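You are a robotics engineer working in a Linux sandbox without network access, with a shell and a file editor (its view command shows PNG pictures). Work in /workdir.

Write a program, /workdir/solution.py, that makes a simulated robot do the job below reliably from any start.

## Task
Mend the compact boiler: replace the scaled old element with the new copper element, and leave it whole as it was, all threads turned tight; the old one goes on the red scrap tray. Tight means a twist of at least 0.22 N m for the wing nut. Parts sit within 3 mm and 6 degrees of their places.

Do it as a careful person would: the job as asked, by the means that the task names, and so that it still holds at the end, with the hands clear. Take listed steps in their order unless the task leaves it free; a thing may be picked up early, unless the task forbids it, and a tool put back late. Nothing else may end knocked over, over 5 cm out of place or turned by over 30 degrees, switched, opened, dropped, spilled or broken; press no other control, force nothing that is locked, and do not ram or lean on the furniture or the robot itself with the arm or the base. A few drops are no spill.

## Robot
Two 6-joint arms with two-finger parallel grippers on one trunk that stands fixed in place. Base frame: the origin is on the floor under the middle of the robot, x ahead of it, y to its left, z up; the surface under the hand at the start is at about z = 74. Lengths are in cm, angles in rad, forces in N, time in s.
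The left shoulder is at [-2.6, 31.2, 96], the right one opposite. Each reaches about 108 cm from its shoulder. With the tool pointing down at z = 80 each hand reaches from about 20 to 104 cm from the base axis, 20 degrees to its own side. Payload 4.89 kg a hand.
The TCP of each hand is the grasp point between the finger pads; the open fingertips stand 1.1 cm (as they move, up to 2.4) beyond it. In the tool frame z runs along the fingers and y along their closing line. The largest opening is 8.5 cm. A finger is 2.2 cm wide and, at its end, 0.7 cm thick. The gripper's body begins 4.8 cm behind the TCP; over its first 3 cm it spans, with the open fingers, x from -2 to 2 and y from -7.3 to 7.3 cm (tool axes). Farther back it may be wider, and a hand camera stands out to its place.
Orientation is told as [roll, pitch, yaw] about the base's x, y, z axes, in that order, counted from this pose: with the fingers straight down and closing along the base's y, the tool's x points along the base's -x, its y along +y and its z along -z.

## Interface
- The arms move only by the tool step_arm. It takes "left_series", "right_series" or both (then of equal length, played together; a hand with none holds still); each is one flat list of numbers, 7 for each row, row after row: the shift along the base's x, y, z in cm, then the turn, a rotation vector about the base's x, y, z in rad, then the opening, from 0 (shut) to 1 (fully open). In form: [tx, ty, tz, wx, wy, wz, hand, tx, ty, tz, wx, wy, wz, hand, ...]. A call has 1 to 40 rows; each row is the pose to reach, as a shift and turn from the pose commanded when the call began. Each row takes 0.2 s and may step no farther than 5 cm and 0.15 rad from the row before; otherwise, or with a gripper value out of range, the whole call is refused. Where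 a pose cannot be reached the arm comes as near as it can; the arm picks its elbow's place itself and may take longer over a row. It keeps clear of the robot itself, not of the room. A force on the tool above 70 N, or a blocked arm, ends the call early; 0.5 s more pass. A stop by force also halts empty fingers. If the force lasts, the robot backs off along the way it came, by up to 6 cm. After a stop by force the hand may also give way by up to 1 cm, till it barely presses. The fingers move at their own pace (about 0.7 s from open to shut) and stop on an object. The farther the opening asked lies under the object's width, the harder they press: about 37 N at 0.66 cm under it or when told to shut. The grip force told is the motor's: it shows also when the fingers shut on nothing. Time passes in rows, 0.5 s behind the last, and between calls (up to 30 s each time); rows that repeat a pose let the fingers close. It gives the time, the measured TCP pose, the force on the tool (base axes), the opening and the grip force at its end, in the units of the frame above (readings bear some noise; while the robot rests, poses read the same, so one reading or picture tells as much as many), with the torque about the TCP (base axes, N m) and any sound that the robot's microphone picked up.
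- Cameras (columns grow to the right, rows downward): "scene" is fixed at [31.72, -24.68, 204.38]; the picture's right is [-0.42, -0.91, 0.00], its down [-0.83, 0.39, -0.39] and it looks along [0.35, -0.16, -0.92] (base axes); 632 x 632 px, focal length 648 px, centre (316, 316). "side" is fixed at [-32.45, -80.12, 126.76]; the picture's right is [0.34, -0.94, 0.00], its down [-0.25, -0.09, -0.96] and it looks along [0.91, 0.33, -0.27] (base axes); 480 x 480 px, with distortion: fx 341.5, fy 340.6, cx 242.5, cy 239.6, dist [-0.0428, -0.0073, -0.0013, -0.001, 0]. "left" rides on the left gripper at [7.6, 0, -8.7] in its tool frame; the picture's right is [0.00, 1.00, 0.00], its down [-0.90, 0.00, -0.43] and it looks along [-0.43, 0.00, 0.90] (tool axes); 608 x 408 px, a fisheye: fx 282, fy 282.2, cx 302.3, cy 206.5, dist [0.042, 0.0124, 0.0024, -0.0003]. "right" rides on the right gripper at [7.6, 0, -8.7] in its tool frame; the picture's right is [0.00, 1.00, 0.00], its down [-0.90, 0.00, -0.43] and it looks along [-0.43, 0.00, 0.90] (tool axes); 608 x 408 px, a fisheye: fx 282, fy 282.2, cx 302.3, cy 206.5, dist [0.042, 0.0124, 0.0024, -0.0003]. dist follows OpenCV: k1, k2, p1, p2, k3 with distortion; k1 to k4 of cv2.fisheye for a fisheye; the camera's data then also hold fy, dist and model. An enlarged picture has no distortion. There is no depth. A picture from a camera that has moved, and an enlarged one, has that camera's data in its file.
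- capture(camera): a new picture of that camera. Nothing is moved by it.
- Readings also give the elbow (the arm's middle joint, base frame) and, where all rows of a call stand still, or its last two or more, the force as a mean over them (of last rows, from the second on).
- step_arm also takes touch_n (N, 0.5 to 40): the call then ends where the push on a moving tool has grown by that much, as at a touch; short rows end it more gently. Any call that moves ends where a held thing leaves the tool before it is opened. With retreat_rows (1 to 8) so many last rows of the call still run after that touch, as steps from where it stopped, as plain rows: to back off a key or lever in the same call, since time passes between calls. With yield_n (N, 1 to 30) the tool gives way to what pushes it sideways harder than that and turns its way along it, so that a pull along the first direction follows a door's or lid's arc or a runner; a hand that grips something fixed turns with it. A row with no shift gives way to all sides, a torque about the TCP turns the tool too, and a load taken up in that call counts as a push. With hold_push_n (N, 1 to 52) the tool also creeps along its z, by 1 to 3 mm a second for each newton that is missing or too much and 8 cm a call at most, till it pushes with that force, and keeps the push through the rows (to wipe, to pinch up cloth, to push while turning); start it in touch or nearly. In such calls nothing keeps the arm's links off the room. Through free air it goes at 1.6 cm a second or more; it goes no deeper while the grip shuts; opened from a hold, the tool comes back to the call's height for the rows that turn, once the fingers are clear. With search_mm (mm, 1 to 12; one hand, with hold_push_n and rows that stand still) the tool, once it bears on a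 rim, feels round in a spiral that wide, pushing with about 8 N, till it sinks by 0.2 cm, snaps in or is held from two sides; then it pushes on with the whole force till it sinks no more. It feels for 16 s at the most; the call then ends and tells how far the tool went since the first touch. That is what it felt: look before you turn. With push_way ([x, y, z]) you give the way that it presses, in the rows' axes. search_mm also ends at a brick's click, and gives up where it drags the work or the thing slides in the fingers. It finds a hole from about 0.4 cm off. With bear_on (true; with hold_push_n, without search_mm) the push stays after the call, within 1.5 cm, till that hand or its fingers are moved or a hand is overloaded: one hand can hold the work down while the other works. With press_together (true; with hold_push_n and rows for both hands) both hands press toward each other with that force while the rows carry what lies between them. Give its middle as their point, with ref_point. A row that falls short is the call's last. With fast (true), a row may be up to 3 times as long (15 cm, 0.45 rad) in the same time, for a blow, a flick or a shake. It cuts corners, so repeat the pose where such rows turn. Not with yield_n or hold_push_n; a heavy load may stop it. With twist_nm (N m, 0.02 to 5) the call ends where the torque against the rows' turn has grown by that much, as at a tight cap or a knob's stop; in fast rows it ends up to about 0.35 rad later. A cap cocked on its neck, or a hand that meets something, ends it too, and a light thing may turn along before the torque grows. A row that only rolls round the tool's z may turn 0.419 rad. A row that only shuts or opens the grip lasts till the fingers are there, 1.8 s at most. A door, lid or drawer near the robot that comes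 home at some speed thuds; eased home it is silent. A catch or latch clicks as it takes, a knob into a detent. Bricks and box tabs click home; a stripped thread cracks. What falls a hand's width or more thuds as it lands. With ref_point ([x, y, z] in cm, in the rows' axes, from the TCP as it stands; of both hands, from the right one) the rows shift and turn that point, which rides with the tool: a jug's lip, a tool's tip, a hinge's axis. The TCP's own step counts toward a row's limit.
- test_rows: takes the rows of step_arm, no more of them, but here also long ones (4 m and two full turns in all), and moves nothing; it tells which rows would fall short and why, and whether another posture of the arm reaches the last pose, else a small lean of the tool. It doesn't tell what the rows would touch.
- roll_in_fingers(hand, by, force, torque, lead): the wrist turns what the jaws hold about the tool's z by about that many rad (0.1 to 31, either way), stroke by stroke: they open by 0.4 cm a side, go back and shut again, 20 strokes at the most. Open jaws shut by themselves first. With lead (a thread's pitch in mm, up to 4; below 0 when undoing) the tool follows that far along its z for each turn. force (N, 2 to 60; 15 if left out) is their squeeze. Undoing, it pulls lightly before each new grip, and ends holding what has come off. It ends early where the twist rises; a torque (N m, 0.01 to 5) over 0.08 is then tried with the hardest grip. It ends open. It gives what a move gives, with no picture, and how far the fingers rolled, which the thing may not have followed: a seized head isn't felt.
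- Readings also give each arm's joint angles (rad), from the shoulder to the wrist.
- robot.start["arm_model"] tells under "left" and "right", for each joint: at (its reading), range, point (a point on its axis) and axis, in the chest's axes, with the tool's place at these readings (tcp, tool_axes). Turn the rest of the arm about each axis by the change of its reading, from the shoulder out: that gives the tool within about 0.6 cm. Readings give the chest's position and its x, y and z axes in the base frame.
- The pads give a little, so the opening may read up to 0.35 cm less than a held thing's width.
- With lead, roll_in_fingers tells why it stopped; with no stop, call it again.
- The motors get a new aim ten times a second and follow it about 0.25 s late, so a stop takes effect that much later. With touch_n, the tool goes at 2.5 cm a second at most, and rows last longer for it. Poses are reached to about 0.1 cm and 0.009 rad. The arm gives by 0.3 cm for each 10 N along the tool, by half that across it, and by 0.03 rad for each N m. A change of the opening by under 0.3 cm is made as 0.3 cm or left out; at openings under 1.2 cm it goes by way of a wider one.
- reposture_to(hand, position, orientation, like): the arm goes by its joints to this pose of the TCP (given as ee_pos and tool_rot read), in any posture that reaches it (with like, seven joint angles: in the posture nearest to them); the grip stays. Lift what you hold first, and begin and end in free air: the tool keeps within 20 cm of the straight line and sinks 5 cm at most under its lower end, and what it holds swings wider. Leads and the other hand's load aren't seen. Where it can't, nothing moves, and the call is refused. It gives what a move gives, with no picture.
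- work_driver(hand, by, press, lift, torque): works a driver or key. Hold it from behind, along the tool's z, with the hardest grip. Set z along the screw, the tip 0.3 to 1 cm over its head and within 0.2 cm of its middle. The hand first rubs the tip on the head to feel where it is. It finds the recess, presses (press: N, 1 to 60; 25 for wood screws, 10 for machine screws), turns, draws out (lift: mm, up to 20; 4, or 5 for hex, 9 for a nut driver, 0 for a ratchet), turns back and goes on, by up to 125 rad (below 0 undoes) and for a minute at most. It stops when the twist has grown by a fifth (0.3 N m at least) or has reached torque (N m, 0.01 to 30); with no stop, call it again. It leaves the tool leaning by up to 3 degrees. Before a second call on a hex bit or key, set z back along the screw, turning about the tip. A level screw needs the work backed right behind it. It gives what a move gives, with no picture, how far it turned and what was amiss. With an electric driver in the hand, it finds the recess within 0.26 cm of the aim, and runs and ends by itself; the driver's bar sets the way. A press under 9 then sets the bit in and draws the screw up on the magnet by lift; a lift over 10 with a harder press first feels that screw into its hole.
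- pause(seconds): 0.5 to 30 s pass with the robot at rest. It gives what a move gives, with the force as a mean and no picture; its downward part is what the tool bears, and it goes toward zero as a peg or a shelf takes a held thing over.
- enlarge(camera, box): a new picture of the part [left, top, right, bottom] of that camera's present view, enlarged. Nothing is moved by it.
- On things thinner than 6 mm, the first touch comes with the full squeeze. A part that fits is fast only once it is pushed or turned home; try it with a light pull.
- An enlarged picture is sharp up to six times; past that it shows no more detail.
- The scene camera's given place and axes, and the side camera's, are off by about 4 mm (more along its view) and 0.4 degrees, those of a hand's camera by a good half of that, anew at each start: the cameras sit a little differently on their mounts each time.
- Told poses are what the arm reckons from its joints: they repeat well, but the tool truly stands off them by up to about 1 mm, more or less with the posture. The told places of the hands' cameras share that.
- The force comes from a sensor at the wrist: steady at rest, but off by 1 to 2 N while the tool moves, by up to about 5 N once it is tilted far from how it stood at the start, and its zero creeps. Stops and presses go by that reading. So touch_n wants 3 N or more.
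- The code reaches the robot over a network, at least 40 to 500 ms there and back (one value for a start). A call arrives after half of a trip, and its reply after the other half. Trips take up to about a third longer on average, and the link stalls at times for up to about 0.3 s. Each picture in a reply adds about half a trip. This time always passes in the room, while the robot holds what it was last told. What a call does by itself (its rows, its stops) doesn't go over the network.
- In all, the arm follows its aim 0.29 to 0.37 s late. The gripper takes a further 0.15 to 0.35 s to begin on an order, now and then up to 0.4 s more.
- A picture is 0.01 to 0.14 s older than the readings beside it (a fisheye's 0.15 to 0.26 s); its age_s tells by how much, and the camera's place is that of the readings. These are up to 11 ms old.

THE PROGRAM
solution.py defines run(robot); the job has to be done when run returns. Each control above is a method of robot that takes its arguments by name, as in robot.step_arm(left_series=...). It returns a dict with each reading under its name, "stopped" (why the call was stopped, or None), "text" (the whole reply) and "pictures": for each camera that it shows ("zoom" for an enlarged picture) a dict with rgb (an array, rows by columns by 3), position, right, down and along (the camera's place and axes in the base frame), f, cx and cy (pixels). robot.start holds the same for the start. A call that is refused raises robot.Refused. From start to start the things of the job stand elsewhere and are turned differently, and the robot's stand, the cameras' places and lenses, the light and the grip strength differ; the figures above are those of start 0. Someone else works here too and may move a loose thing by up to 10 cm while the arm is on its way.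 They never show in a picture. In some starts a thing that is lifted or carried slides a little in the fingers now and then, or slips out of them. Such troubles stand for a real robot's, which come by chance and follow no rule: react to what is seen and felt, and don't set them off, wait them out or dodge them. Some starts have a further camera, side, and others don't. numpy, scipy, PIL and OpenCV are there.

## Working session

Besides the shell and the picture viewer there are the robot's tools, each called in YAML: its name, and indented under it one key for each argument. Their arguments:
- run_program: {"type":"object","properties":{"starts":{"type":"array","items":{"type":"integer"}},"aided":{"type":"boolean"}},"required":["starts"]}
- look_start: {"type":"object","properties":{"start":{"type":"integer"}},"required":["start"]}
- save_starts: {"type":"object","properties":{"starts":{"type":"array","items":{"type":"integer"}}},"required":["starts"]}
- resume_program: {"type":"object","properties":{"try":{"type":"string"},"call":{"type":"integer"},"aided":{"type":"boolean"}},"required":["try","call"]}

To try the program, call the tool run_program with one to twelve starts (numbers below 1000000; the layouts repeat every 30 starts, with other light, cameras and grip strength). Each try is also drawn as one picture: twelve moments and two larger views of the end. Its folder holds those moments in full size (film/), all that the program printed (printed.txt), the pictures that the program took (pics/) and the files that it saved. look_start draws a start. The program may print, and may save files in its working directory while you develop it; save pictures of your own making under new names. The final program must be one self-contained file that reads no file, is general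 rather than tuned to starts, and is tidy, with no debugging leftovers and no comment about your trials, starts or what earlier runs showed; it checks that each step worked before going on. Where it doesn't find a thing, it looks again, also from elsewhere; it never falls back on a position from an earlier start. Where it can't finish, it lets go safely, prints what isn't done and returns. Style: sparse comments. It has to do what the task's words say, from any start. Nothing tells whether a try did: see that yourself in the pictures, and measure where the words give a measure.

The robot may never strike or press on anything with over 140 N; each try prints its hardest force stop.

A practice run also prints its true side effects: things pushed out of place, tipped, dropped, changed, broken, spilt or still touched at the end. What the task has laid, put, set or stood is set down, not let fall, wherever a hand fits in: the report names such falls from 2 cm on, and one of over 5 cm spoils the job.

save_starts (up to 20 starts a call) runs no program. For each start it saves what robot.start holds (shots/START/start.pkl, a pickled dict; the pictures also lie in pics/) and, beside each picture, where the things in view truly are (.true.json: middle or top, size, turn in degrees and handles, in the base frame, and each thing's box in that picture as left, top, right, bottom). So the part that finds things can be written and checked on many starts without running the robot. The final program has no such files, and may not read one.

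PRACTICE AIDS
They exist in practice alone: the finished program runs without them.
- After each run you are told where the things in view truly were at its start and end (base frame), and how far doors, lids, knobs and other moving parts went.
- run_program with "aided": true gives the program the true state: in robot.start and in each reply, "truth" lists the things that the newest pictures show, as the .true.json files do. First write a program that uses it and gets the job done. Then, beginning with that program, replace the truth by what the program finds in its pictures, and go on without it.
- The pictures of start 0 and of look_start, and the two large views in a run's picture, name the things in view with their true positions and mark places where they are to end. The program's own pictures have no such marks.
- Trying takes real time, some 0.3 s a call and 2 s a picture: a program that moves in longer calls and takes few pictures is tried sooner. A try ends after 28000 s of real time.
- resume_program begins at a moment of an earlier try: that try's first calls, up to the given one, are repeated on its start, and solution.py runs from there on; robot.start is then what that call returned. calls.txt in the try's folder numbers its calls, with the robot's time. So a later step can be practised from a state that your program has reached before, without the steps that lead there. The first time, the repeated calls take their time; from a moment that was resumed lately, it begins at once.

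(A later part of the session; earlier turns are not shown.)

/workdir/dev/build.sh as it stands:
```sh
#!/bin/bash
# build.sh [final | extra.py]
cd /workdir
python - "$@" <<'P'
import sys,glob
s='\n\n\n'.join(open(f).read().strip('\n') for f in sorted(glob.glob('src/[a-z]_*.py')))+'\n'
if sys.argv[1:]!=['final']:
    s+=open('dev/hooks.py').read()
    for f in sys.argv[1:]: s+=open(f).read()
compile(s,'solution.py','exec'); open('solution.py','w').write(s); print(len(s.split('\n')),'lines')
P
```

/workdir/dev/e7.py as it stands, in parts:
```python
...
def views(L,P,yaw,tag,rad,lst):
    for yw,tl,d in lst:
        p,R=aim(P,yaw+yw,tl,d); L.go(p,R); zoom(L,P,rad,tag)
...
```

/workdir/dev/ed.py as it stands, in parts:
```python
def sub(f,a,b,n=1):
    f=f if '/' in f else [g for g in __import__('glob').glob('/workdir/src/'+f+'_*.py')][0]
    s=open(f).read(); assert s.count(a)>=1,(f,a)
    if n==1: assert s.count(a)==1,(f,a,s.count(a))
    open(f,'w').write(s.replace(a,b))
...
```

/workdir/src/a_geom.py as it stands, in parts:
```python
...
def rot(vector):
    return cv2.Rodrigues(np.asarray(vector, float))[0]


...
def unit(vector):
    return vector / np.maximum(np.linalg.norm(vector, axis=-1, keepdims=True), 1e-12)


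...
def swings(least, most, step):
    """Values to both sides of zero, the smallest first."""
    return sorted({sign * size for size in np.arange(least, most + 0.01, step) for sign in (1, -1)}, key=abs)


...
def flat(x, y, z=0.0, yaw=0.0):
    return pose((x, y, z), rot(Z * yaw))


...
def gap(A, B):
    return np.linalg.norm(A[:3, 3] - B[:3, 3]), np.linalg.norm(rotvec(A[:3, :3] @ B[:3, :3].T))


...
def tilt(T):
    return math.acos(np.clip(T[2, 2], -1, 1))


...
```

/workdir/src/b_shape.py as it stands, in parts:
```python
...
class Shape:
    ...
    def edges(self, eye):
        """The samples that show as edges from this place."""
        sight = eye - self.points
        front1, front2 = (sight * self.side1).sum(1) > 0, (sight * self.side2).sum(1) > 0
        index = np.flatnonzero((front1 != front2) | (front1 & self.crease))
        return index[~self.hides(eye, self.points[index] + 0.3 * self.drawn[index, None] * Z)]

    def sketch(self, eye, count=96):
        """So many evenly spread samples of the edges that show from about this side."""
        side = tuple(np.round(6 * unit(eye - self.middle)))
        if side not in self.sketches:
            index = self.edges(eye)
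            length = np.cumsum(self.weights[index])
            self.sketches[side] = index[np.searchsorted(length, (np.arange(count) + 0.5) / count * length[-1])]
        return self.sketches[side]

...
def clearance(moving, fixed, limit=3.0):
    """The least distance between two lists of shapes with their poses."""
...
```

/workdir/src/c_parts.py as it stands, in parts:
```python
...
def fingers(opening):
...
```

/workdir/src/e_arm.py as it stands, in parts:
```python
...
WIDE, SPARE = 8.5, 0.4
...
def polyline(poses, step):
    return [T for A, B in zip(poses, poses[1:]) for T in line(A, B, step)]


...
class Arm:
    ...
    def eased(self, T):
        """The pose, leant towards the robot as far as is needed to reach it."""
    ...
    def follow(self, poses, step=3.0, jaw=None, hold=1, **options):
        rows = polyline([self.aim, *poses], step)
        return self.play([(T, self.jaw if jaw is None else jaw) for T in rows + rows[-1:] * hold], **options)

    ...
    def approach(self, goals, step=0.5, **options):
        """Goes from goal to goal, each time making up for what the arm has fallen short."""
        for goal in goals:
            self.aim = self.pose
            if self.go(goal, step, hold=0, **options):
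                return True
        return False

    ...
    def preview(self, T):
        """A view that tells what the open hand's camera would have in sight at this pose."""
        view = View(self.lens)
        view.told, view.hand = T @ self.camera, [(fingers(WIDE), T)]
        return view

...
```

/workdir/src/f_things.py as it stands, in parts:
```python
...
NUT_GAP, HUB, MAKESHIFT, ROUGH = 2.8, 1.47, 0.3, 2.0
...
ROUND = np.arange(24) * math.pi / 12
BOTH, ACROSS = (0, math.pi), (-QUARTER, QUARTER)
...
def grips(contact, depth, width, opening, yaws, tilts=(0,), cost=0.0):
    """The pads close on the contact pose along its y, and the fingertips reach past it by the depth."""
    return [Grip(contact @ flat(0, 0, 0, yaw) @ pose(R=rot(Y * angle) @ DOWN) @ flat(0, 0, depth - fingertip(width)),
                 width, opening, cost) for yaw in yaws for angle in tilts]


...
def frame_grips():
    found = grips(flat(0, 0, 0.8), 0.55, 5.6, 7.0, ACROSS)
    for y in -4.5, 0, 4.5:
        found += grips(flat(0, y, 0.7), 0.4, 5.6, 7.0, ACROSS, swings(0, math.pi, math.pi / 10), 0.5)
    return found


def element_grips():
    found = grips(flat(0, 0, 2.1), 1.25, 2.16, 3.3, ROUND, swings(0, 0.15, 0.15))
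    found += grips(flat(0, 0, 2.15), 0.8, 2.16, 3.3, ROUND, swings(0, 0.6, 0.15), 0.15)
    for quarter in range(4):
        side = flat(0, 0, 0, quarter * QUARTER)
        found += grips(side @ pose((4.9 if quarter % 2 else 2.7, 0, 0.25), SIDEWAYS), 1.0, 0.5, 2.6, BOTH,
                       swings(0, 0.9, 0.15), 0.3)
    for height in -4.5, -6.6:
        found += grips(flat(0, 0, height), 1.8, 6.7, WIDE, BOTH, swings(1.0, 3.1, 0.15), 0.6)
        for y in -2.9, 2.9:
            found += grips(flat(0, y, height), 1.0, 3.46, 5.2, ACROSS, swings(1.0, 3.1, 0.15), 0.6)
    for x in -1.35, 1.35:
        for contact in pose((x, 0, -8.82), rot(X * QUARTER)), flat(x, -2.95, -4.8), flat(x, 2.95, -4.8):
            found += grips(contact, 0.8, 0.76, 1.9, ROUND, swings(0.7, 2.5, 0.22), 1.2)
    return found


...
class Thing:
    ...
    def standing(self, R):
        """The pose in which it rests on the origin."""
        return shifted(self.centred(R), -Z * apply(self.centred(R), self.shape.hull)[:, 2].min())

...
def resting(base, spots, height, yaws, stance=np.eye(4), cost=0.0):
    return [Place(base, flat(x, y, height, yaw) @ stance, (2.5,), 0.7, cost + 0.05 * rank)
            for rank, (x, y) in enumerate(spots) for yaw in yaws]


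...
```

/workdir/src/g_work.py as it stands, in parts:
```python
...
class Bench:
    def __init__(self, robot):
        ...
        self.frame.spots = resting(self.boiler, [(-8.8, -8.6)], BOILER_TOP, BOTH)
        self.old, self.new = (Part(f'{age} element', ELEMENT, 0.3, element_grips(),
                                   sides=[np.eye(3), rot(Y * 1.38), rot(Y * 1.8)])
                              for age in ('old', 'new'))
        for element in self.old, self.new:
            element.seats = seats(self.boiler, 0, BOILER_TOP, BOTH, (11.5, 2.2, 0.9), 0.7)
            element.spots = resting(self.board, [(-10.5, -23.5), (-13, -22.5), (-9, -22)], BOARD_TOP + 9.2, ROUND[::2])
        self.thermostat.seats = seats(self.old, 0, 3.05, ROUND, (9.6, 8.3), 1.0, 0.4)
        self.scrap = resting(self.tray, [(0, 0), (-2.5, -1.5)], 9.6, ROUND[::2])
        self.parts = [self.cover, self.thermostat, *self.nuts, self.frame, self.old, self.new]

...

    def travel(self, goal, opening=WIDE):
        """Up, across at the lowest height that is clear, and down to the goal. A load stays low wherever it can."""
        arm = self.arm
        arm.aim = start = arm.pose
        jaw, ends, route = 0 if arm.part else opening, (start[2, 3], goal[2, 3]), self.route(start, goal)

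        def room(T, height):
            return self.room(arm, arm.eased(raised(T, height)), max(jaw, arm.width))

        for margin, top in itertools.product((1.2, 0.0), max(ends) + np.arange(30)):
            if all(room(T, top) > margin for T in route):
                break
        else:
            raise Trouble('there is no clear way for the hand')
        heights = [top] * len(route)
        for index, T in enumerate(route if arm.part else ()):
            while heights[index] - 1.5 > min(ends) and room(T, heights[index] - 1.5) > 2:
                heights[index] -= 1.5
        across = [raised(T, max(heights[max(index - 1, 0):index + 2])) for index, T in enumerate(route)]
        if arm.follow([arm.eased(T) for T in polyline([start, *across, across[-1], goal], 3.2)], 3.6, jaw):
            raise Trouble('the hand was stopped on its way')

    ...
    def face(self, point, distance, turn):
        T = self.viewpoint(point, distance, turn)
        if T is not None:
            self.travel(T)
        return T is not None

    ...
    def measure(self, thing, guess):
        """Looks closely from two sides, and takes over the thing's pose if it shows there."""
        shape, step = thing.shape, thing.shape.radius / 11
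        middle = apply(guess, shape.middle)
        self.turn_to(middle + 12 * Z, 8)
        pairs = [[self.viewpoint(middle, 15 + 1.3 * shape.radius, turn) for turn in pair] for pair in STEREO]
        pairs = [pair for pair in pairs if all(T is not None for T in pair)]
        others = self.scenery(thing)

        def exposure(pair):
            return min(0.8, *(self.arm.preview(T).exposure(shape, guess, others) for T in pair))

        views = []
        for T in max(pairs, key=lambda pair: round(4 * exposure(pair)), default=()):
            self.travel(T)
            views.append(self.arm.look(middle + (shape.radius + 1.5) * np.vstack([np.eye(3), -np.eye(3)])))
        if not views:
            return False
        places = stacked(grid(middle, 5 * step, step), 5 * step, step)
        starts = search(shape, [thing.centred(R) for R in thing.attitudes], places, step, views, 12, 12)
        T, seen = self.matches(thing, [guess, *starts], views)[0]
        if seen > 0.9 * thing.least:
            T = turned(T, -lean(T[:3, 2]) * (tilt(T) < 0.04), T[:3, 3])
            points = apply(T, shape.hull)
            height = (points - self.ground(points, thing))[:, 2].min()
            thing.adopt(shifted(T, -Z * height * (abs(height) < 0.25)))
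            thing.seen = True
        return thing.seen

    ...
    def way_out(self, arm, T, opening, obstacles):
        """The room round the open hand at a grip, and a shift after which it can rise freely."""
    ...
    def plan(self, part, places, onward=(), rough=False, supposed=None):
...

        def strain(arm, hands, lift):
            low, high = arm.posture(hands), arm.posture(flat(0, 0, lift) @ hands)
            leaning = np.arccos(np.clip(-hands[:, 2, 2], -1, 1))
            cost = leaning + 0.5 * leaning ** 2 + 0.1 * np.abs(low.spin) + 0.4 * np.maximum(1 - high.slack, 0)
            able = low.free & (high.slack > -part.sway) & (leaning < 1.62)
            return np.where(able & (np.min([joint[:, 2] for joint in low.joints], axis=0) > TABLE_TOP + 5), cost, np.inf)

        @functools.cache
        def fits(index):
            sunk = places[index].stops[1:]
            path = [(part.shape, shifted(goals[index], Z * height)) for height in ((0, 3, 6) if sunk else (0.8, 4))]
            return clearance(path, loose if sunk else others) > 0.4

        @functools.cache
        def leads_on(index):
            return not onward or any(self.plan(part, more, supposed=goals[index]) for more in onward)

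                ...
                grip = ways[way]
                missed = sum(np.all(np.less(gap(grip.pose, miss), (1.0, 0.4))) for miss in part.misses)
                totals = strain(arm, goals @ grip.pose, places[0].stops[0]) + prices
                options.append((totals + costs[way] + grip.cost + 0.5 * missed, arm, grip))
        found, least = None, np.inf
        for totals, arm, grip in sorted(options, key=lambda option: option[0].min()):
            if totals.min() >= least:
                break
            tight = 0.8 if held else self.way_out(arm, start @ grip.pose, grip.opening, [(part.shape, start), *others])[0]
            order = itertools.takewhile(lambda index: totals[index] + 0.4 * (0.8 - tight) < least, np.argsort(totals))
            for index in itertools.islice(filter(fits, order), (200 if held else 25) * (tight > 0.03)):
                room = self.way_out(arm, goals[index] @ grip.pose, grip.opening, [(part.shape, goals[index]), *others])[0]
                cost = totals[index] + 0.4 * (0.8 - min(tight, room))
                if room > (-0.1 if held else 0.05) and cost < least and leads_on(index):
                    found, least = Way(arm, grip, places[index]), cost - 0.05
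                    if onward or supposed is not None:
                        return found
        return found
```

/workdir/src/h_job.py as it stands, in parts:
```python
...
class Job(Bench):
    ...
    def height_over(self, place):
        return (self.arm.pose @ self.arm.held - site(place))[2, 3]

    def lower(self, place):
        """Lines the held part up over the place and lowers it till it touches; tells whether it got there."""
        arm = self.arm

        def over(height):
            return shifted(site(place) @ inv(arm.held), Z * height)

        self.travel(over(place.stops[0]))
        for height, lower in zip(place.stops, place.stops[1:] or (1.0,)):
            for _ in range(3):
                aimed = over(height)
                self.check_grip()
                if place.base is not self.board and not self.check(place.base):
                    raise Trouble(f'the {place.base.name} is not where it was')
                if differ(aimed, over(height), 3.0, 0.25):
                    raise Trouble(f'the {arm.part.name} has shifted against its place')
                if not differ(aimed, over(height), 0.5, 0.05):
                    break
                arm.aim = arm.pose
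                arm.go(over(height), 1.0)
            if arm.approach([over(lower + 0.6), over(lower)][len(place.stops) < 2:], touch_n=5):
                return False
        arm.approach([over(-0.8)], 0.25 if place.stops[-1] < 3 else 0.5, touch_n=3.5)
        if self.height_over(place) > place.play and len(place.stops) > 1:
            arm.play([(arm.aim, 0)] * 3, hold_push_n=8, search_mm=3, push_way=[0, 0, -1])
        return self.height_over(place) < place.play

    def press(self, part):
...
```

View /tmp/a.png

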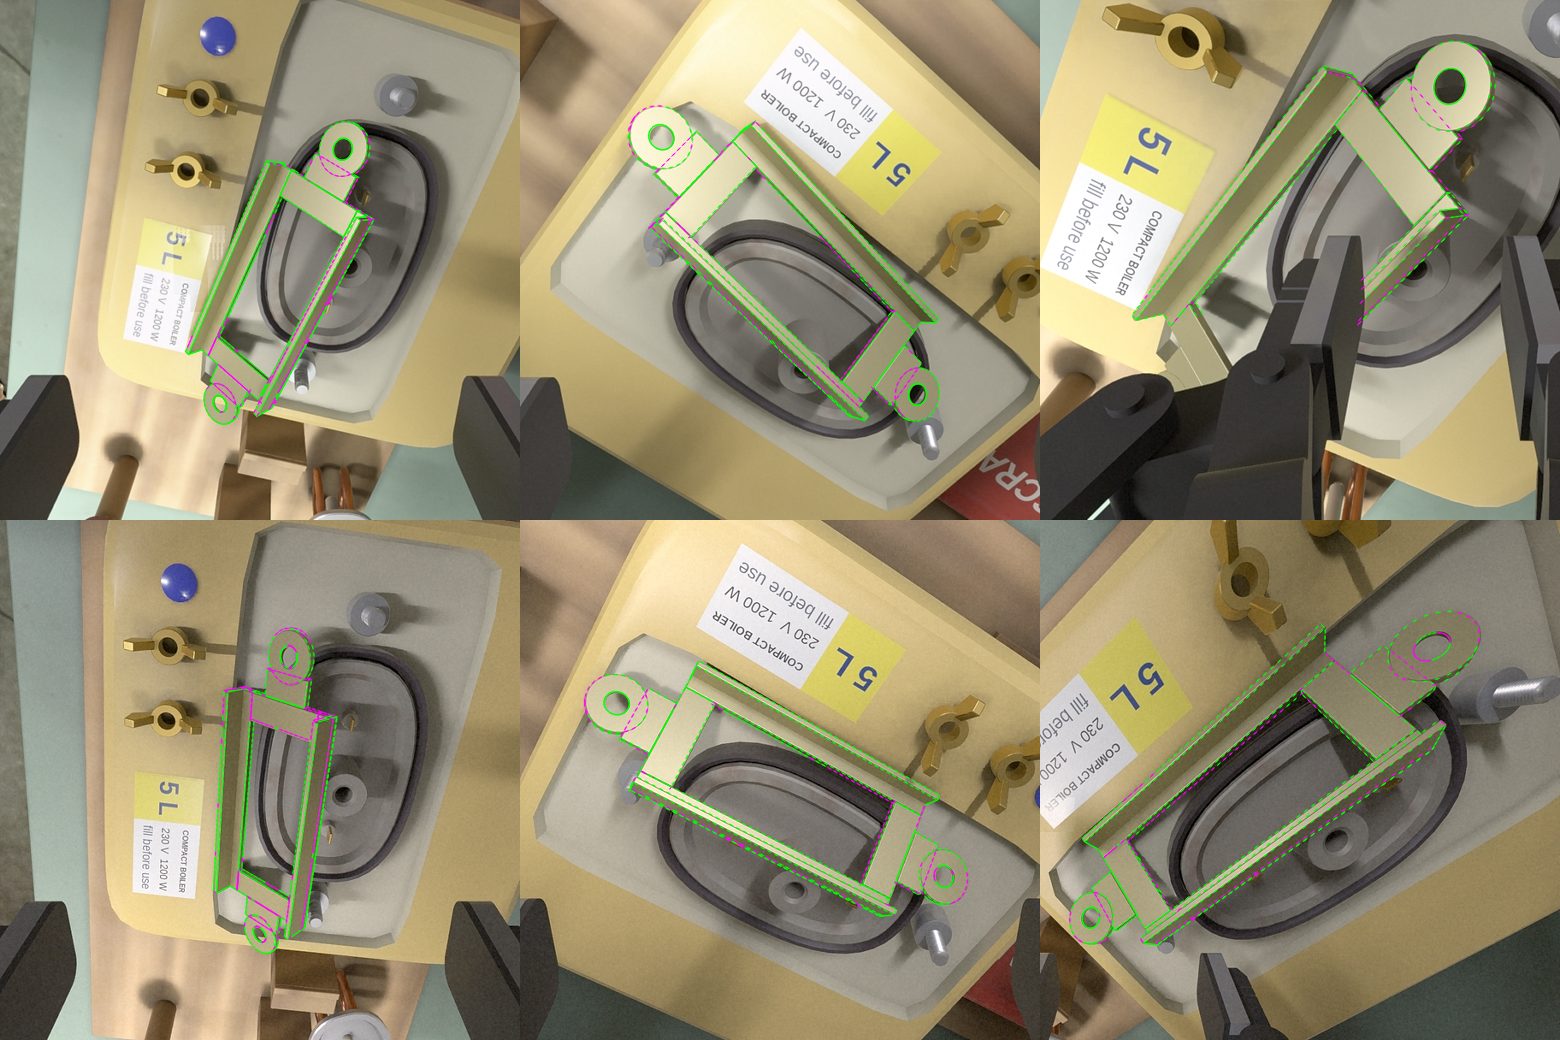

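```bash
cd /workdir; for d in runs/01[89]_* runs/02[01]_*; do grep -B6 -A22 "met something on their way to the old" $d/log.txt | grep -E "pick old|touch_n': 6|PRINT|check old" | cut -c1-210 | sed "s/^/${d:5} /" | head -9; done | head -70
```

```text
019_start71 [ 131  423.7] >> pick old element (2.16, 0.0)
019_start71 [ 133  429.2] check old element: seen 0.61 at [ 0.18  0.07 90.2 ] yaw 0.1 moved [-0.    0.09  0.  ] ERR [0.08 0.11 0.  ] yaw -0.2 tilt 0.0/0 
019_start71 [ 135  432.7]    l n=4 {'touch_n': 6} p=[-0.08  0.02 94.06] r=[-0.   -0.15 -0.17] f=[-0.2  2.   0.3] tz=-0.04 w=3.65 g=0.0 
019_start71 [ 136  434.1]    l n=2 {'touch_n': 6} p=[-0.04  0.07 93.65] r=[-0.   -0.15 -0.16] f=[-0.5 -0.1  1. ] tz=-0.02 w=3.65 g=0.0 stopped in row 2 (left hand): the force on the tool changed by as much as was asked
019_start71 [ 136  434.1] PRINT Trying again: the fingers met something on their way to the old element.
019_start71 [ 145  449.7] check old element: seen 0.76 at [ 0.12  0.04 90.2 ] yaw 0.2 moved [-0.06 -0.02  0.  ] ERR [0.02 0.09 0.  ] yaw -0.1 tilt 0.0/0 
019_start71 [ 145  449.7] >> pick old element (2.16, 0.0)
019_start71 [ 147  455.2] check old element: seen 0.62 at [ 0.11  0.09 90.2 ] yaw 0.2 moved [-0.    0.05  0.  ] ERR [0.02 0.14 0.  ] yaw -0.1 tilt 0.0/0 
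019_start71 [ 149  458.5]    l n=4 {'touch_n': 6} p=[-0.14 -0.06 94.14] r=[-0.01 -0.15  0.63] f=[ 0.7  0.6 -0.1] tz=0.02 w=3.6 g=0.0 
020_start101 [ 211  709.0] >> pick old element (2.16, 0.0)
020_start101 [ 213  714.4] check old element: seen 0.70 at [ 0.22  0.1  90.2 ] yaw 0.2 moved [0.02 0.1  0.  ] ERR [0.09 0.1  0.  ] yaw -0.2 tilt 0.0/0 
020_start101 [ 215  717.5]    l n=4 {'touch_n': 6} p=[-0.05  0.14 94.08] r=[ 0.   -0.15 -0.17] f=[0.4 0.1 0.3] tz=0.01 w=3.65 g=0.1 
020_start101 [ 216  718.8]    l n=2 {'touch_n': 6} p=[-0.04  0.12 93.65] r=[ 0.   -0.15 -0.16] f=[ 0.2 -0.1  2. ] tz=0.03 w=3.65 g=0.1 stopped in row 2 (left hand): the force on the tool changed by as much as was asked
020_start101 [ 216  718.8] PRINT Trying again: the fingers met something on their way to the old element.
020_start101 [ 225  733.7] check old element: seen 0.68 at [ 0.25  0.06 90.2 ] yaw 0.2 moved [ 0.03 -0.05  0.  ] ERR [0.12 0.05 0.  ] yaw -0.1 tilt 0.0/0 
020_start101 [ 225  733.7] >> pick old element (2.16, 0.0)
020_start101 [ 227  739.1] check old element: seen 0.66 at [ 0.15  0.09 90.2 ] yaw 0.3 moved [-0.1   0.05  0.  ] ERR [0.02 0.1  0.  ] yaw -0.0 tilt 0.0/0 
020_start101 [ 229  742.2]    l n=4 {'touch_n': 6} p=[-0.02 -0.1  94.09] r=[-0.   -0.15  0.62] f=[ 0.6 -0.3  0.8] tz=0.03 w=3.65 g=0.1 
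021_start100 [ 215  847.7] >> pick old element (2.16, 0.0)
021_start100 [ 217  856.2] check old element: seen 0.67 at [ 0.11 -0.08 90.2 ] yaw -0.0 moved [-0.04 -0.07  0.  ] ERR [ 0.1  -0.03  0.  ] yaw -0.3 tilt 0.0/0 
021_start100 [ 219  860.4]    l n=4 {'touch_n': 6} p=[-0.14 -0.08 94.14] r=[ 0.   -0.15 -0.27] f=[ 0.2  0.  -0.8] tz=0.05 w=3.29 g=0.1 
021_start100 [ 220  862.0]    l n=2 {'touch_n': 6} p=[-0.12 -0.08 93.71] r=[ 0.   -0.14 -0.27] f=[ 0.2  0.3 -0.4] tz=0.03 w=3.29 g=0.2 stopped in row 2 (left hand): the force on the tool changed by as much as was asked
021_start100 [ 220  862.0] PRINT Trying again: the fingers met something on their way to the old element.
021_start100 [ 229  879.1] check old element: seen 0.77 at [ 0.08 -0.1  90.2 ] yaw -0.0 moved [-0.03 -0.01  0.  ] ERR [ 0.07 -0.04  0.  ] yaw -0.3 tilt 0.0/0 
021_start100 [ 229  879.1] >> pick old element (2.16, 0.0)
021_start100 [ 231  883.8] check old element: seen 0.70 at [ 0.13 -0.09 90.2 ] yaw -0.2 moved [0.05 0.   0.  ] ERR [ 0.12 -0.04  0.  ] yaw -0.4 tilt 0.0/0 
021_start100 [ 233  888.3]    l n=4 {'touch_n': 6} p=[-0.09 -0.01 94.11] r=[-0.01 -0.15 -0.79] f=[ 1.4 -0.9 -1.6] tz=0.03 w=3.35 g=0.1 
021_start102 [ 162  577.8] >> pick old element (2.16, 0.0)
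021_start102 [ 164  583.0] check old element: seen 0.60 at [ 0.15 -0.03 90.2 ] yaw -0.0 moved [ 0.02 -0.01  0.  ] ERR [0.05 0.   0.  ] yaw 0.5 tilt 0.0/0 
021_start102 [ 166  586.5]    l n=4 {'touch_n': 6} p=[ 0.13 -0.07 94.13] r=[0.   0.   0.06] f=[ 0.2 -0.5 -0.3] tz=0.03 w=3.35 g=0.1 
021_start102 [ 167  588.1]    l n=2 {'touch_n': 6} p=[ 0.12 -0.03 93.7 ] r=[-0.    0.    0.06] f=[ 0.  -0.4  1. ] tz=0.03 w=3.35 g=0.2 stopped in row 2 (left hand): the force on the tool changed by as much as was asked
021_start102 [ 167  588.1] PRINT Trying again: the fingers met something on their way to the old element.
021_start102 [ 176  603.1] check old element: seen 0.66 at [ 0.19 -0.03 90.2 ] yaw 0.1 moved [0.05 0.01 0.  ] ERR [0.1  0.01 0.  ] yaw 0.6 tilt 0.0/0 
021_start102 [ 176  603.1] >> pick old element (2.16, 0.0)
021_start102 [ 178  606.9] check old element: seen 0.60 at [ 0.19 -0.02 90.2 ] yaw -0.1 moved [-0.    0.01  0.  ] ERR [0.1  0.02 0.  ] yaw 0.5 tilt 0.0/0 
021_start102 [ 180  610.4]    l n=4 {'touch_n': 6} p=[ 0.19  0.02 94.12] r=[-0.   -0.01 -0.46] f=[-0.4 -0.3  0.9] tz=0.03 w=3.25 g=0.0 
021_start98 [ 207  737.9] >> pick old element (2.16, 0.0)
021_start98 [ 209  743.3] check old element: seen 0.64 at [ 0.11  0.03 90.2 ] yaw -0.1 moved [-0.01  0.01  0.  ] ERR [-0.02  0.15  0.  ] yaw 0.6 tilt 0.0/0 
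021_start98 [ 211  746.8]    l n=4 {'touch_n': 6} p=[ 0.07  0.01 94.24] r=[ 0.01 -0.01  0.04] f=[ 0.4 -0.8 -0.2] tz=-0.01 w=3.33 g=0.1 
021_start98 [ 212  748.4]    l n=2 {'touch_n': 6} p=[ 0.1   0.05 93.64] r=[-0.   -0.    0.05] f=[ 0.3 -1.4  0.3] tz=-0.02 w=3.33 g=0.0 stopped in row 2 (left hand): the force on the tool changed by as much as was asked
021_start98 [ 212  748.4] PRINT Trying again: the fingers met something on their way to the old element.
021_start98 [ 221  763.8] check old element: seen 0.73 at [ 0.12  0.04 90.2 ] yaw -0.1 moved [0.01 0.01 0.  ] ERR [-0.02  0.16  0.  ] yaw 0.6 tilt 0.0/0 
021_start98 [ 221  763.8] >> pick old element (2.16, 0.0)
021_start98 [ 223  769.3] check old element: seen 0.62 at [ 0.08  0.03 90.2 ] yaw 0.2 moved [-0.04 -0.01  0.  ] ERR [-0.06  0.15  0.  ] yaw 0.9 tilt 0.0/0 
021_start98 [ 225  772.9]    l n=4 {'touch_n': 6} p=[ 0.07  0.03 94.09] r=[0.01 0.   0.84] f=[ 0.1 -0.9 -0.4] tz=0.0 w=3.26 g=0.0 
```

```bash
cd /workdir; cat dev/ed.py; cat dev/mock.py dev/t_plan.py
```

```text
def sub(f,a,b,n=1):
    f=f if '/' in f else [g for g in __import__('glob').glob('/workdir/src/'+f+'_*.py')][0]
    s=open(f).read(); assert s.count(a)>=1,(f,a)
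    if n==1: assert s.count(a)==1,(f,a,s.count(a))
    open(f,'w').write(s.replace(a,b))
def span(f,a,b,new):
    f=f if '/' in f else [g for g in __import__('glob').glob('/workdir/src/'+f+'_*.py')][0]
    s=open(f).read(); i=s.index(a); j=s.index(b,i) if b else len(s)
    open(f,'w').write(s[:i]+new+s[j:])
"""Kinematic dry run of the whole job on the known layouts: no pictures, no contact."""
import sys,json,time; sys.path.insert(0,'/workdir/dev')
import lib; from lib import *
from scipy.spatial.transform import Rotation as Rot
def truths(n):
    seen={}
    for f in glob.glob(f'/workdir/shots/{n}/pics/*.true.json'):
        d=json.load(open(f))
        for t in (d if isinstance(d,list) else d.get('things',d.get('truth',[]))): seen[t['name']]=t
    return seen
class Robot:
    class Refused(Exception): pass
    def __init__(s,n):
        s.start=pickle.load(open(f'/workdir/shots/{n}/start.pkl','rb')); s.t=0; s.job=None
        s.T={k:pose(s.start[k+'_ee_pos'],Rot.from_euler('xyz',s.start[k+'_tool_rot']).as_matrix()@DOWN) for k in('left','right')}
        s.w={'left':8.5,'right':8.5}; s.tq=0
    def step_arm(s,left_series=None,right_series=None,**kw):
        k='left' if left_series else 'right'; rows=np.array(left_series or right_series).reshape(-1,7); assert len(rows)<=40
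        arm=s.job.arms[k=='right']; last=T0=s.T[k]; stopped=None
        for r in rows:
            T=pose(T0[:3,3]+r[:3],rot(r[3:6])@T0[:3,:3]); d,a=gap(T,last)
            w=rotvec(T[:3,:3]@last[:3,:3].T)
            assert d<=5 and (a<=0.15 or (a<=0.419 and np.linalg.norm(np.cross(w,T[:3,2]))<0.03)),(d,a)
            p=arm.posture(T); assert p.slack>0.05 and abs(p.spin)<3.03,(p.slack,p.spin)
            assert abs(p.spin-arm.posture(last).spin)<1
            s.t+=0.2; last=T
            if 'touch_n' in kw and arm.part and getattr(s,'floor',None) is not None and (T@arm.held)[2,3]<s.floor+0.02: stopped='touch'; last=shifted(T,Z*(s.floor-(T@arm.held)[2,3])); break
        s.t+=0.8; s.T[k]=last; fz=0
        if getattr(s,'pulls',0)>0 and len(rows)>4 and r[6]==0: s.pulls-=1; fz=-6
        if 'twist_nm' in kw:
            s.turns-=1
            if s.turns==0: stopped='twist'; s.tq=0.15
        elif s.tq: s.tq+=0.09
        s.w[k]=r[6]*8.5 if r[6]>0 else s.gw
        return {k+'_ee_pos':last[:3,3].copy(),k+'_tool_rot':Rot.from_matrix(last[:3,:3]@DOWN).as_euler('xyz'),k+'_ft_force':[0,0,fz],k+'_ft_torque':[0,0,s.tq],k+'_opening':s.w[k],'text':'heard: snap','stopped':stopped}
class Dry(Job):
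    def calibrate(s):
        for turn in -1.3,0,1.3: s.face(apply(s.boiler.T,(-1,0,92)),30 if s.cover.fixed else 23,turn)
        s.move_boiler(s.boiler.T); s.arm.gauges.add(SHUT_BOILER if s.cover.fixed else BOILER)
    def check(s,t,reach=0): t.seen=True; return True
    def check_grip(s): return True
    def locate(s,t):
        s.turn_to(t.middle()+8*Z,8); assert s.face(t.middle(),31,0)
        if t is s.new and s.newT is not None: t.T=s.newT; s.newT=None
        t.seen=True
    def pick(s,part,grip):
        s.robot.gw=grip.width; s.robot.floor=None; s.p0=s.arm.posture(part.T@grip.pose); s.l0=np.linalg.norm(attitude(part.T@grip.pose)[1]); super().pick(part,grip)
    def lower(s,place):
        s.robot.floor=site(place)[2,3]; r=super().lower(place); s.robot.floor=None
        a=s.arm; p=a.posture(a.pose); L=inv(s.board.T)@site(place)
        print(f"   {a.part.name:15s} {a.side:5s} pick lean {s.l0:.2f} spin {s.p0.spin:5.2f} slack {s.p0.slack:4.1f} | put ({L[0,3]:.1f},{L[1,3]:.1f}) tilt {tilt(L):.1f} lean {np.linalg.norm(attitude(a.pose)[1]):.2f} spin {p.spin:5.2f} slack {p.slack:4.1f} w {a.grip.width}") if VERB else None
        return r
    def engage(s,nut,lowest): s.robot.gw=1.47; s.robot.floor=None; s.robot.tq=0; return super().engage(nut,lowest)
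    def unscrew(s,nut):
        s.robot.pulls=4; super().unscrew(nut); s.p0=s.arm.posture(s.arm.pose); s.l0=np.linalg.norm(attitude(s.arm.pose)[1])
    def tighten(s,nut): s.robot.turns=3; super().tighten(nut); s.robot.tq=0
def setup(n,newT=None):
    tr=truths(n); R=Robot(n); j=Dry(R); R.job=j
    B=flat(*tr['service cover']['centre'][:2],0,math.radians(tr['service cover']['yaw']+90))
    e=tr['new copper element']
    if newT is not None: j.newT=B@newT
    elif e['tilt']>40: j.newT=B@flat(11,-27.5,75.2,0)@j.new.standing(j.new.sides[0])
    else: j.newT=flat(*e['centre'][:2],84.4,math.radians(e['yaw']+90))
    R.capture=lambda camera:{'pictures':R.start['pictures']}
    lib.search=lambda *a:[B]; lib.fit=lambda s,T,*a,**k:(T,0.7)
    return j,B
def dry(n,newT=None):
    j,B=setup(n,newT); t0=time.time(); print('layout',n,'new at',(inv(B)@j.newT)[:3,3])
    for name,step,*a in j.steps():
        try: step(*a)
        except Trouble as e: print('   FAIL',name,e); return False
    print(f'   ok sim {j.robot.t:.0f}s cpu {time.time()-t0:.1f}s'); return True
VERB=True
if __name__=='__main__':
    for n in map(int,sys.argv[1:]): dry(n)
import sys,time; sys.path.insert(0,'dev')
import mock; from mock import *
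def stable(shape,com):
    h=ConvexHull(shape.hull); out=[]
    for eq,sx in zip(h.equations,h.simplices):
        n=eq[:3]; on=shape.hull[np.abs(shape.hull@n+eq[3])<0.01]; R=rot(-lean(-n)) if n[2]<0.999 else rot(X*math.pi)
        P=(on@R.T)[:,:2].astype(np.float32); c=R@com
        m=cv2.pointPolygonTest(cv2.convexHull(P),tuple(map(float,c[:2])),True)
        if m>0.04*abs(com@n+eq[3]) and not any(np.allclose(R,o,atol=0.02) for o in out): out.append(R)
    return out
COM={'thermostat':(0,0,0.2),'left wing nut':(0,0,0.8),'clamp frame':(0,0,0.4),'new element':(0,0,-1.8),'cover':(0,0,4.7),'old element':(0,0,-1.8)}
def case(name,seed,tl=None):
    rng=np.random.default_rng(seed); n=int(rng.integers(15)); j,B=setup(n); j.survey(); j.locate(j.new)
    part=[p for p in j.parts if p.name==name][0]
    order=[j.cover,j.thermostat,*j.nuts,j.frame,j.old,j.new]
    if tilt(j.new.T)<0.5 and np.linalg.norm((j.new.T-j.tube.T)[:2,3])<9: j.new.T=site(j.new.spots[3])
    for p in order[:order.index(part)]:
        p.T=site(j.scrap[0] if p is j.old else p.spots[2*(p is j.nuts[1])]); p.fixed=False
    Rs=[rot(Y*1.36),rot(Y*math.pi)] if name=='thermostat' else stable(part.shape,np.array(COM[name]))
    tilts=sorted({round(tilt(R),1) for R in Rs}); tl=tl if tl is not None else tilts[seed%len(tilts)]
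    Rs=[R for R in Rs if round(tilt(R),1)==tl]; R=Rs[rng.integers(len(Rs))]
    while name in('cover','old element'):
        xy=rng.uniform((-16,16),(9,40)); g=apply(B,(*xy,74)); T=pose(g)@part.standing(rot(Z*rng.uniform(0,7))@R)
        while clearance([(part.shape,T)],j.scenery(part))<-0.03 and g[2]<80: T=shifted(T,0.1*Z); g[2]+=0.1
        if g[2]<(78.5 if name=='cover' else 76.5): break
    while name not in('cover','old element'):
        xy=rng.uniform((-17,-10),(3,10)) if 'nut' in name else rng.uniform((-18,-42),(19,-10)) if 'element' in name else rng.uniform((-18,-42),(10,14)); g=j.ground(apply(B,[(*xy,0)]),part)[0]
        T=pose(g)@part.standing(rot(Z*rng.uniform(0,7))@R); P=apply(T,part.shape.hull); P=P[P[:,2]<g[2]+0.1]
        if np.ptp(j.ground(P,part)[:,2])<0.1 and clearance([(part.shape,shifted(T,Z*0.3))],j.scenery(part))>0.1 and (g[2]>90.1 or g[2]<80 or seed%3==0): break
    part.T,part.fixed=T,False; t0=time.time()
    try: j.bring(part,part.seats if part is j.new else j.scrap if part is j.old else part.spots); r='ok'
    except (Trouble,AssertionError) as e: r='FAIL '+str(e)
    print(f'{name} seed {seed} layout {n} at {xy.round(1)} z {g[2]:.0f} tilt {tl} moves {j.moves}: {r} cpu {time.time()-t0:.0f}',flush=True)
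    return j
_put=Dry.put; Dry.moves=0
def put(s,p): s.moves+=1; _put(s,p)
Dry.put=put
if __name__=='__main__':
    mock.VERB=len(sys.argv)>4
    for seed in range(int(sys.argv[2]),int(sys.argv[3])): case(sys.argv[1],seed)
```

```bash
cd /workdir; cp -r src dev/src_021; PYTHONPATH=dev python - <<'P'
from ed import *
sub('b',"""            index = self.edges(eye)
            length""","""            index = self.edges(self.middle + 4 * self.radius * unit(np.array(side)))
            length""")
sub('f',"""    for y in -4.5, 0, 4.5:
        found += grips(flat(0, y, 0.7), 0.4, 5.6, 7.0, ACROSS, swings(0, math.pi, math.pi / 10), 0.5)
""","""    for y in -4.5, 0, 4.5:
        found += grips(flat(0, y, 0.7), 0.4, 5.6, 7.0, ACROSS, swings(0, math.pi, math.pi / 10), 0.5)
    for x, y in itertools.product((-2.68, 2.68), swings(0, 4.5, 1.5)):
        found += grips(flat(x, y, 0.9), 0.5, 0.25, 1.5, ACROSS, cost=0.9 + abs(y) / 10)
""")
sub('f',"""    found = grips(flat(0, 0, 2.1), 1.25, 2.16, 3.3, ROUND, swings(0, 0.15, 0.15))
    found += grips(flat(0, 0, 2.15), 0.8, 2.16, 3.3, ROUND, swings(0, 0.6, 0.15), 0.15)
""","""    beside_tabs = ROUND[np.abs(np.sin(ROUND)) > 0.45]
    found = grips(flat(0, 0, 2.1), 1.25, 2.16, 3.3, beside_tabs, swings(0, 0.15, 0.15))
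    found += grips(flat(0, 0, 2.15), 0.8, 2.16, 3.3, beside_tabs, swings(0, 0.6, 0.15), 0.15)
    found += grips(flat(0, 0, 2.35), 0.6, 2.16, 3.3, ROUND, swings(0, 0.6, 0.15), 0.28)
""")
sub('g',"""    def travel(self, goal, opening=WIDE):""","""    def travel(self, goal, opening=WIDE, leeway=0.0):""")
sub('g',"""        if arm.follow([arm.eased(T) for T in polyline([start, *across, across[-1], goal], 3.2)], 3.6, jaw):
            raise""","""        stopped = arm.follow([arm.eased(T) for T in polyline([start, *across, across[-1], goal], 3.2)], 3.6, jaw)
        if stopped and gap(arm.pose, goal)[0] > leeway:
            raise""")
sub('g',"""        if T is not None:
            self.travel(T)
""","""        if T is not None:
            self.travel(T, leeway=8)
""")
sub('g',"""            self.travel(T)
            views.append""","""            self.travel(T, leeway=8)
            views.append""")
sub('g',"""        def exposure(pair):
            return min(0.8, *(self.arm.preview(T).exposure(shape, guess, others) for T in pair))
""","""        def merit(pair):
            exposure = min(0.8, *(self.arm.preview(T).exposure(shape, guess, others) for T in pair))
            return round(4 * exposure) - 2 * any(T[2, 2] > -0.7 for T in pair)
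""")
sub('g',"key=lambda pair: round(4 * exposure(pair))","key=merit")
P
grep -n "def way_out" -A14 src/g_work.py
```

```text
304:    def way_out(self, arm, T, opening, obstacles):
305-        """The room round the open hand at a grip, and a shift after which it can rise freely."""
306-        def room(shift):
307-            return clearance(arm.body(shifted(T, shift), opening, False), obstacles, 0.8)
308-
309-        here, back = room(0), -T[:3, 2]
310-        for out in (4 * back, 5 * unit(back + Z), 4 * Z, 7.5 * back) if here > -0.1 else ():
311-            path = [*(out * share for share in (0.25, 0.5, 0.75, 1)), *(out + Z * rise for rise in (2, 4, 7, 11))]
312-            if all(room(shift) > min(here, 0.5) - 0.1 for shift in path):
313-                return here, out
314-        return -1, 4 * back
315-
316-    def plan(self, part, places, onward=(), rough=False, supposed=None):
317-        """The arm, grip and place that suit best for bringing the part to one of the places, if any do.
318-
```

```bash
cd /workdir; PYTHONPATH=dev python - <<'P'
from ed import *
sub('b',"""            index = self.edges(self.middle + 4 * self.radius * unit(np.array(side)))
""","""            index = self.edges(self.middle + (eye - self.middle) * max(1, self.radius / np.linalg.norm(eye - self.middle)))
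""")
sub('g',"""        @functools.cache
        def leads_on(index):""","""        def room_at(arm, grip, T):
            hand, own = T @ grip.pose, [(part.shape, T)]
            widths = (grip.width, grip.width / 2, 0) if rough else (grip.width,)
            if clearance([(fingers(round(width, 1)), hand) for width in widths], others, 0.1) < -0.1:
                return -1
            if held and clearance([(fingers(round(grip.opening, 1)), hand)], own) < 0:
                own = []
            return self.way_out(arm, hand, grip.opening, own + others)[0]

        @functools.cache
        def leads_on(index):""")
sub('g',"""            tight = 0.8 if held else self.way_out(arm, start @ grip.pose, grip.opening, [(part.shape, start), *others])[0]
""","""            tight = 0.8 if held else room_at(arm, grip, start)
""")
sub('g',"""                room = self.way_out(arm, goals[index] @ grip.pose, grip.opening, [(part.shape, goals[index]), *others])[0]
""","""                room = room_at(arm, grip, goals[index])
""")
sub('g',"""        self.scrap = resting(self.tray, [(0, 0), (-2.5, -1.5)], 9.6, ROUND[::2])
""","""        self.scrap = [place for R in self.old.sides for spin in BOTH[:1 + (tilt(R) > 0)]
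                      for place in resting(self.tray, [(0, 0), (-2.5, -1.5)], 0.4, ROUND[::2],
                                           self.old.standing(R @ rot(Z * spin)), 0.2 * tilt(R))]
""")
sub('h',"""            if arm.approach([over(lower + 0.6), over(lower)][len(place.stops) < 2:], touch_n=5):
                return False
""","""            if arm.approach([over(lower + 0.6), over(lower)][len(place.stops) < 2:], touch_n=5):
                return self.height_over(place) < play
""")
sub('h',"""        arm = self.arm

        def over(height):""","""        arm = self.arm
        play = place.play if arm.grip.cost < MAKESHIFT else 2.0

        def over(height):""")
sub('h',"""        if self.height_over(place) > place.play and len(place.stops) > 1:""","""        if self.height_over(place) > play and len(place.stops) > 1:""")
sub('h',"""        return self.height_over(place) < place.play
""","""        return self.height_over(place) < play
""")
P
dev/build.sh; (OMP_NUM_THREADS=1 python dev/mock.py 0 1 2 3 4 5 6 7 > /tmp/m1.txt &  OMP_NUM_THREADS=1 python dev/mock.py 8 9 10 11 12 13 14 > /tmp/m2.txt; wait); cat /tmp/m1.txt /tmp/m2.txt | grep -E "layout|FAIL|ok|element"
```

```text
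1815 lines
layout 0 new at [  9.892 -27.377  84.4  ]
   old element     right pick lean 0.15 spin  0.22 slack 17.8 | put (-2.5,25.0) tilt 0.0 lean 0.15 spin -0.04 slack  1.9 w 2.16
   new element     right pick lean 0.00 spin -0.18 slack 21.5 | put (0.0,0.0) tilt 0.0 lean 0.00 spin  0.21 slack 13.7 w 2.16
   ok sim 539s cpu 4.0s
layout 1 new at [  7.406 -26.824  84.4  ]
   old element     left  pick lean 0.00 spin  0.93 slack  5.2 | put (-0.0,26.5) tilt 0.0 lean 0.00 spin  0.61 slack 10.5 w 2.16
   new element     left  pick lean 0.60 spin -0.13 slack  2.9 | put (0.0,0.0) tilt 0.0 lean 0.60 spin -0.66 slack 18.6 w 2.16
   ok sim 548s cpu 4.0s
layout 2 new at [ 11.    -27.5    84.393]
   old element     left  pick lean 0.15 spin -0.68 slack  5.4 | put (0.0,26.5) tilt 0.0 lean 0.15 spin -1.00 slack  9.3 w 2.16
   new element     right pick lean 0.15 spin  0.60 slack 12.6 | put (0.0,0.0) tilt 0.0 lean 0.15 spin  0.23 slack  6.7 w 2.16
   ok sim 639s cpu 4.8s
layout 3 new at [  9.145 -28.113  84.4  ]
   old element     right pick lean 0.30 spin  0.39 slack 15.3 | put (-2.5,25.0) tilt 0.0 lean 0.30 spin  0.11 slack  2.4 w 2.16
   new element     right pick lean 0.00 spin  0.96 slack 11.5 | put (0.0,0.0) tilt 0.0 lean 0.00 spin  0.36 slack  7.5 w 2.16
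   ok sim 562s cpu 4.2s
layout 4 new at [ -5.333 -27.803  84.4  ]
   old element     left  pick lean 0.00 spin -0.33 slack  8.6 | put (-0.0,26.5) tilt 0.0 lean 0.00 spin -0.68 slack 15.0 w 2.16
   new element     left  pick lean 0.00 spin -0.04 slack  1.0 | put (0.0,0.0) tilt 0.0 lean 0.00 spin -0.59 slack  8.6 w 2.16
   ok sim 544s cpu 4.6s
layout 5 new at [ 10.245 -29.761  84.4  ]
   old element     left  pick lean 0.00 spin  0.89 slack  7.0 | put (0.0,26.5) tilt 0.0 lean 0.00 spin  0.56 slack 11.1 w 2.16
   new element     left  pick lean 0.60 spin -0.11 slack  1.6 | put (0.0,0.0) tilt 0.0 lean 0.60 spin -0.72 slack 20.2 w 2.16
   ok sim 546s cpu 4.1s
layout 6 new at [  6.355 -27.634  84.4  ]
   old element     left  pick lean 0.00 spin -0.30 slack 11.6 | put (0.0,26.5) tilt 0.0 lean 0.00 spin -0.66 slack 19.0 w 2.16
   new element     left  pick lean 0.30 spin  0.07 slack  1.5 | put (0.0,0.0) tilt 0.0 lean 0.30 spin -0.59 slack 19.0 w 2.16
   ok sim 543s cpu 4.1s
layout 7 new at [ 10.407 -27.913  84.4  ]
   old element     left  pick lean 0.00 spin -0.33 slack  6.2 | put (0.0,26.5) tilt 0.0 lean 0.00 spin -0.67 slack 12.5 w 2.16
   new element     right pick lean 0.60 spin -0.47 slack  2.7 | put (0.0,0.0) tilt 0.0 lean 0.60 spin  0.08 slack  2.7 w 2.16
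   ok sim 580s cpu 4.2s
layout 8 new at [  9.127 -28.036  84.4  ]
   old element     left  pick lean 0.00 spin  0.87 slack 13.5 | put (0.0,26.5) tilt 0.0 lean 0.00 spin  0.51 slack 17.2 w 2.16
   new element     left  pick lean 0.30 spin  0.03 slack  3.6 | put (0.0,0.0) tilt 0.0 lean 0.30 spin  0.93 slack 17.5 w 2.16
   ok sim 550s cpu 4.1s
layout 9 new at [ 10.993 -27.227  84.4  ]
   old element     right pick lean 0.30 spin  0.45 slack 16.9 | put (-2.5,25.0) tilt 0.0 lean 0.30 spin  0.21 slack  0.6 w 2.16
   new element     right pick lean 0.00 spin -0.07 slack 17.0 | put (0.0,0.0) tilt 0.0 lean 0.00 spin -1.40 slack  9.2 w 2.16
   ok sim 541s cpu 4.1s
layout 10 new at [ -5.102 -26.938  84.4  ]
   old element     left  pick lean 0.15 spin -0.38 slack  3.9 | put (0.0,26.5) tilt 0.0 lean 0.15 spin -0.69 slack  8.9 w 2.16
   new element     right pick lean 0.00 spin -0.57 slack 26.2 | put (0.0,0.0) tilt 0.0 lean 0.00 spin  0.25 slack  6.1 w 2.16
   ok sim 638s cpu 5.0s
layout 11 new at [  6.314 -26.438  84.4  ]
   old element     left  pick lean 0.15 spin  0.81 slack  5.7 | put (0.0,26.5) tilt 0.0 lean 0.15 spin  0.49 slack  7.7 w 2.16
   new element     left  pick lean 0.45 spin -0.35 slack  2.3 | put (0.0,0.0) tilt 0.0 lean 0.45 spin  0.83 slack 10.1 w 2.16
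   ok sim 550s cpu 4.1s
layout 12 new at [ 11.391 -29.136  84.4  ]
   old element     left  pick lean 0.00 spin -0.25 slack  8.4 | put (0.0,26.5) tilt 0.0 lean 0.00 spin -0.60 slack 16.9 w 2.16
   new element     right pick lean 0.30 spin -0.61 slack  5.3 | put (0.0,0.0) tilt 0.0 lean 0.30 spin  0.66 slack  4.6 w 2.16
   ok sim 579s cpu 4.4s
layout 13 new at [ -7.645 -28.715  84.4  ]
   new element     right pick lean 0.00 spin -0.33 slack 30.7 | put (-10.5,-23.5) tilt 0.0 lean 0.00 spin -0.46 slack 29.9 w 2.16
   old element     right pick lean 0.60 spin  0.12 slack 20.0 | put (-2.5,25.0) tilt 0.0 lean 0.60 spin -0.09 slack  1.8 w 2.16
   new element     right pick lean 0.00 spin  0.85 slack 29.9 | put (0.0,0.0) tilt 0.0 lean 0.00 spin  0.12 slack  5.0 w 2.16
   ok sim 557s cpu 8.8s
layout 14 new at [ -6.108 -27.992  84.4  ]
   new element     left  pick lean 0.00 spin  0.40 slack  5.8 | put (-10.5,-23.5) tilt 0.0 lean 0.00 spin  0.05 slack 11.7 w 2.16
   old element     left  pick lean 0.00 spin  0.79 slack  7.8 | put (0.0,26.5) tilt 0.0 lean 0.00 spin  0.46 slack  9.3 w 2.16
   new element     left  pick lean 0.00 spin  0.05 slack 11.7 | put (0.0,0.0) tilt 0.0 lean 0.00 spin  0.79 slack  7.8 w 2.16
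   ok sim 566s cpu 9.6s
```

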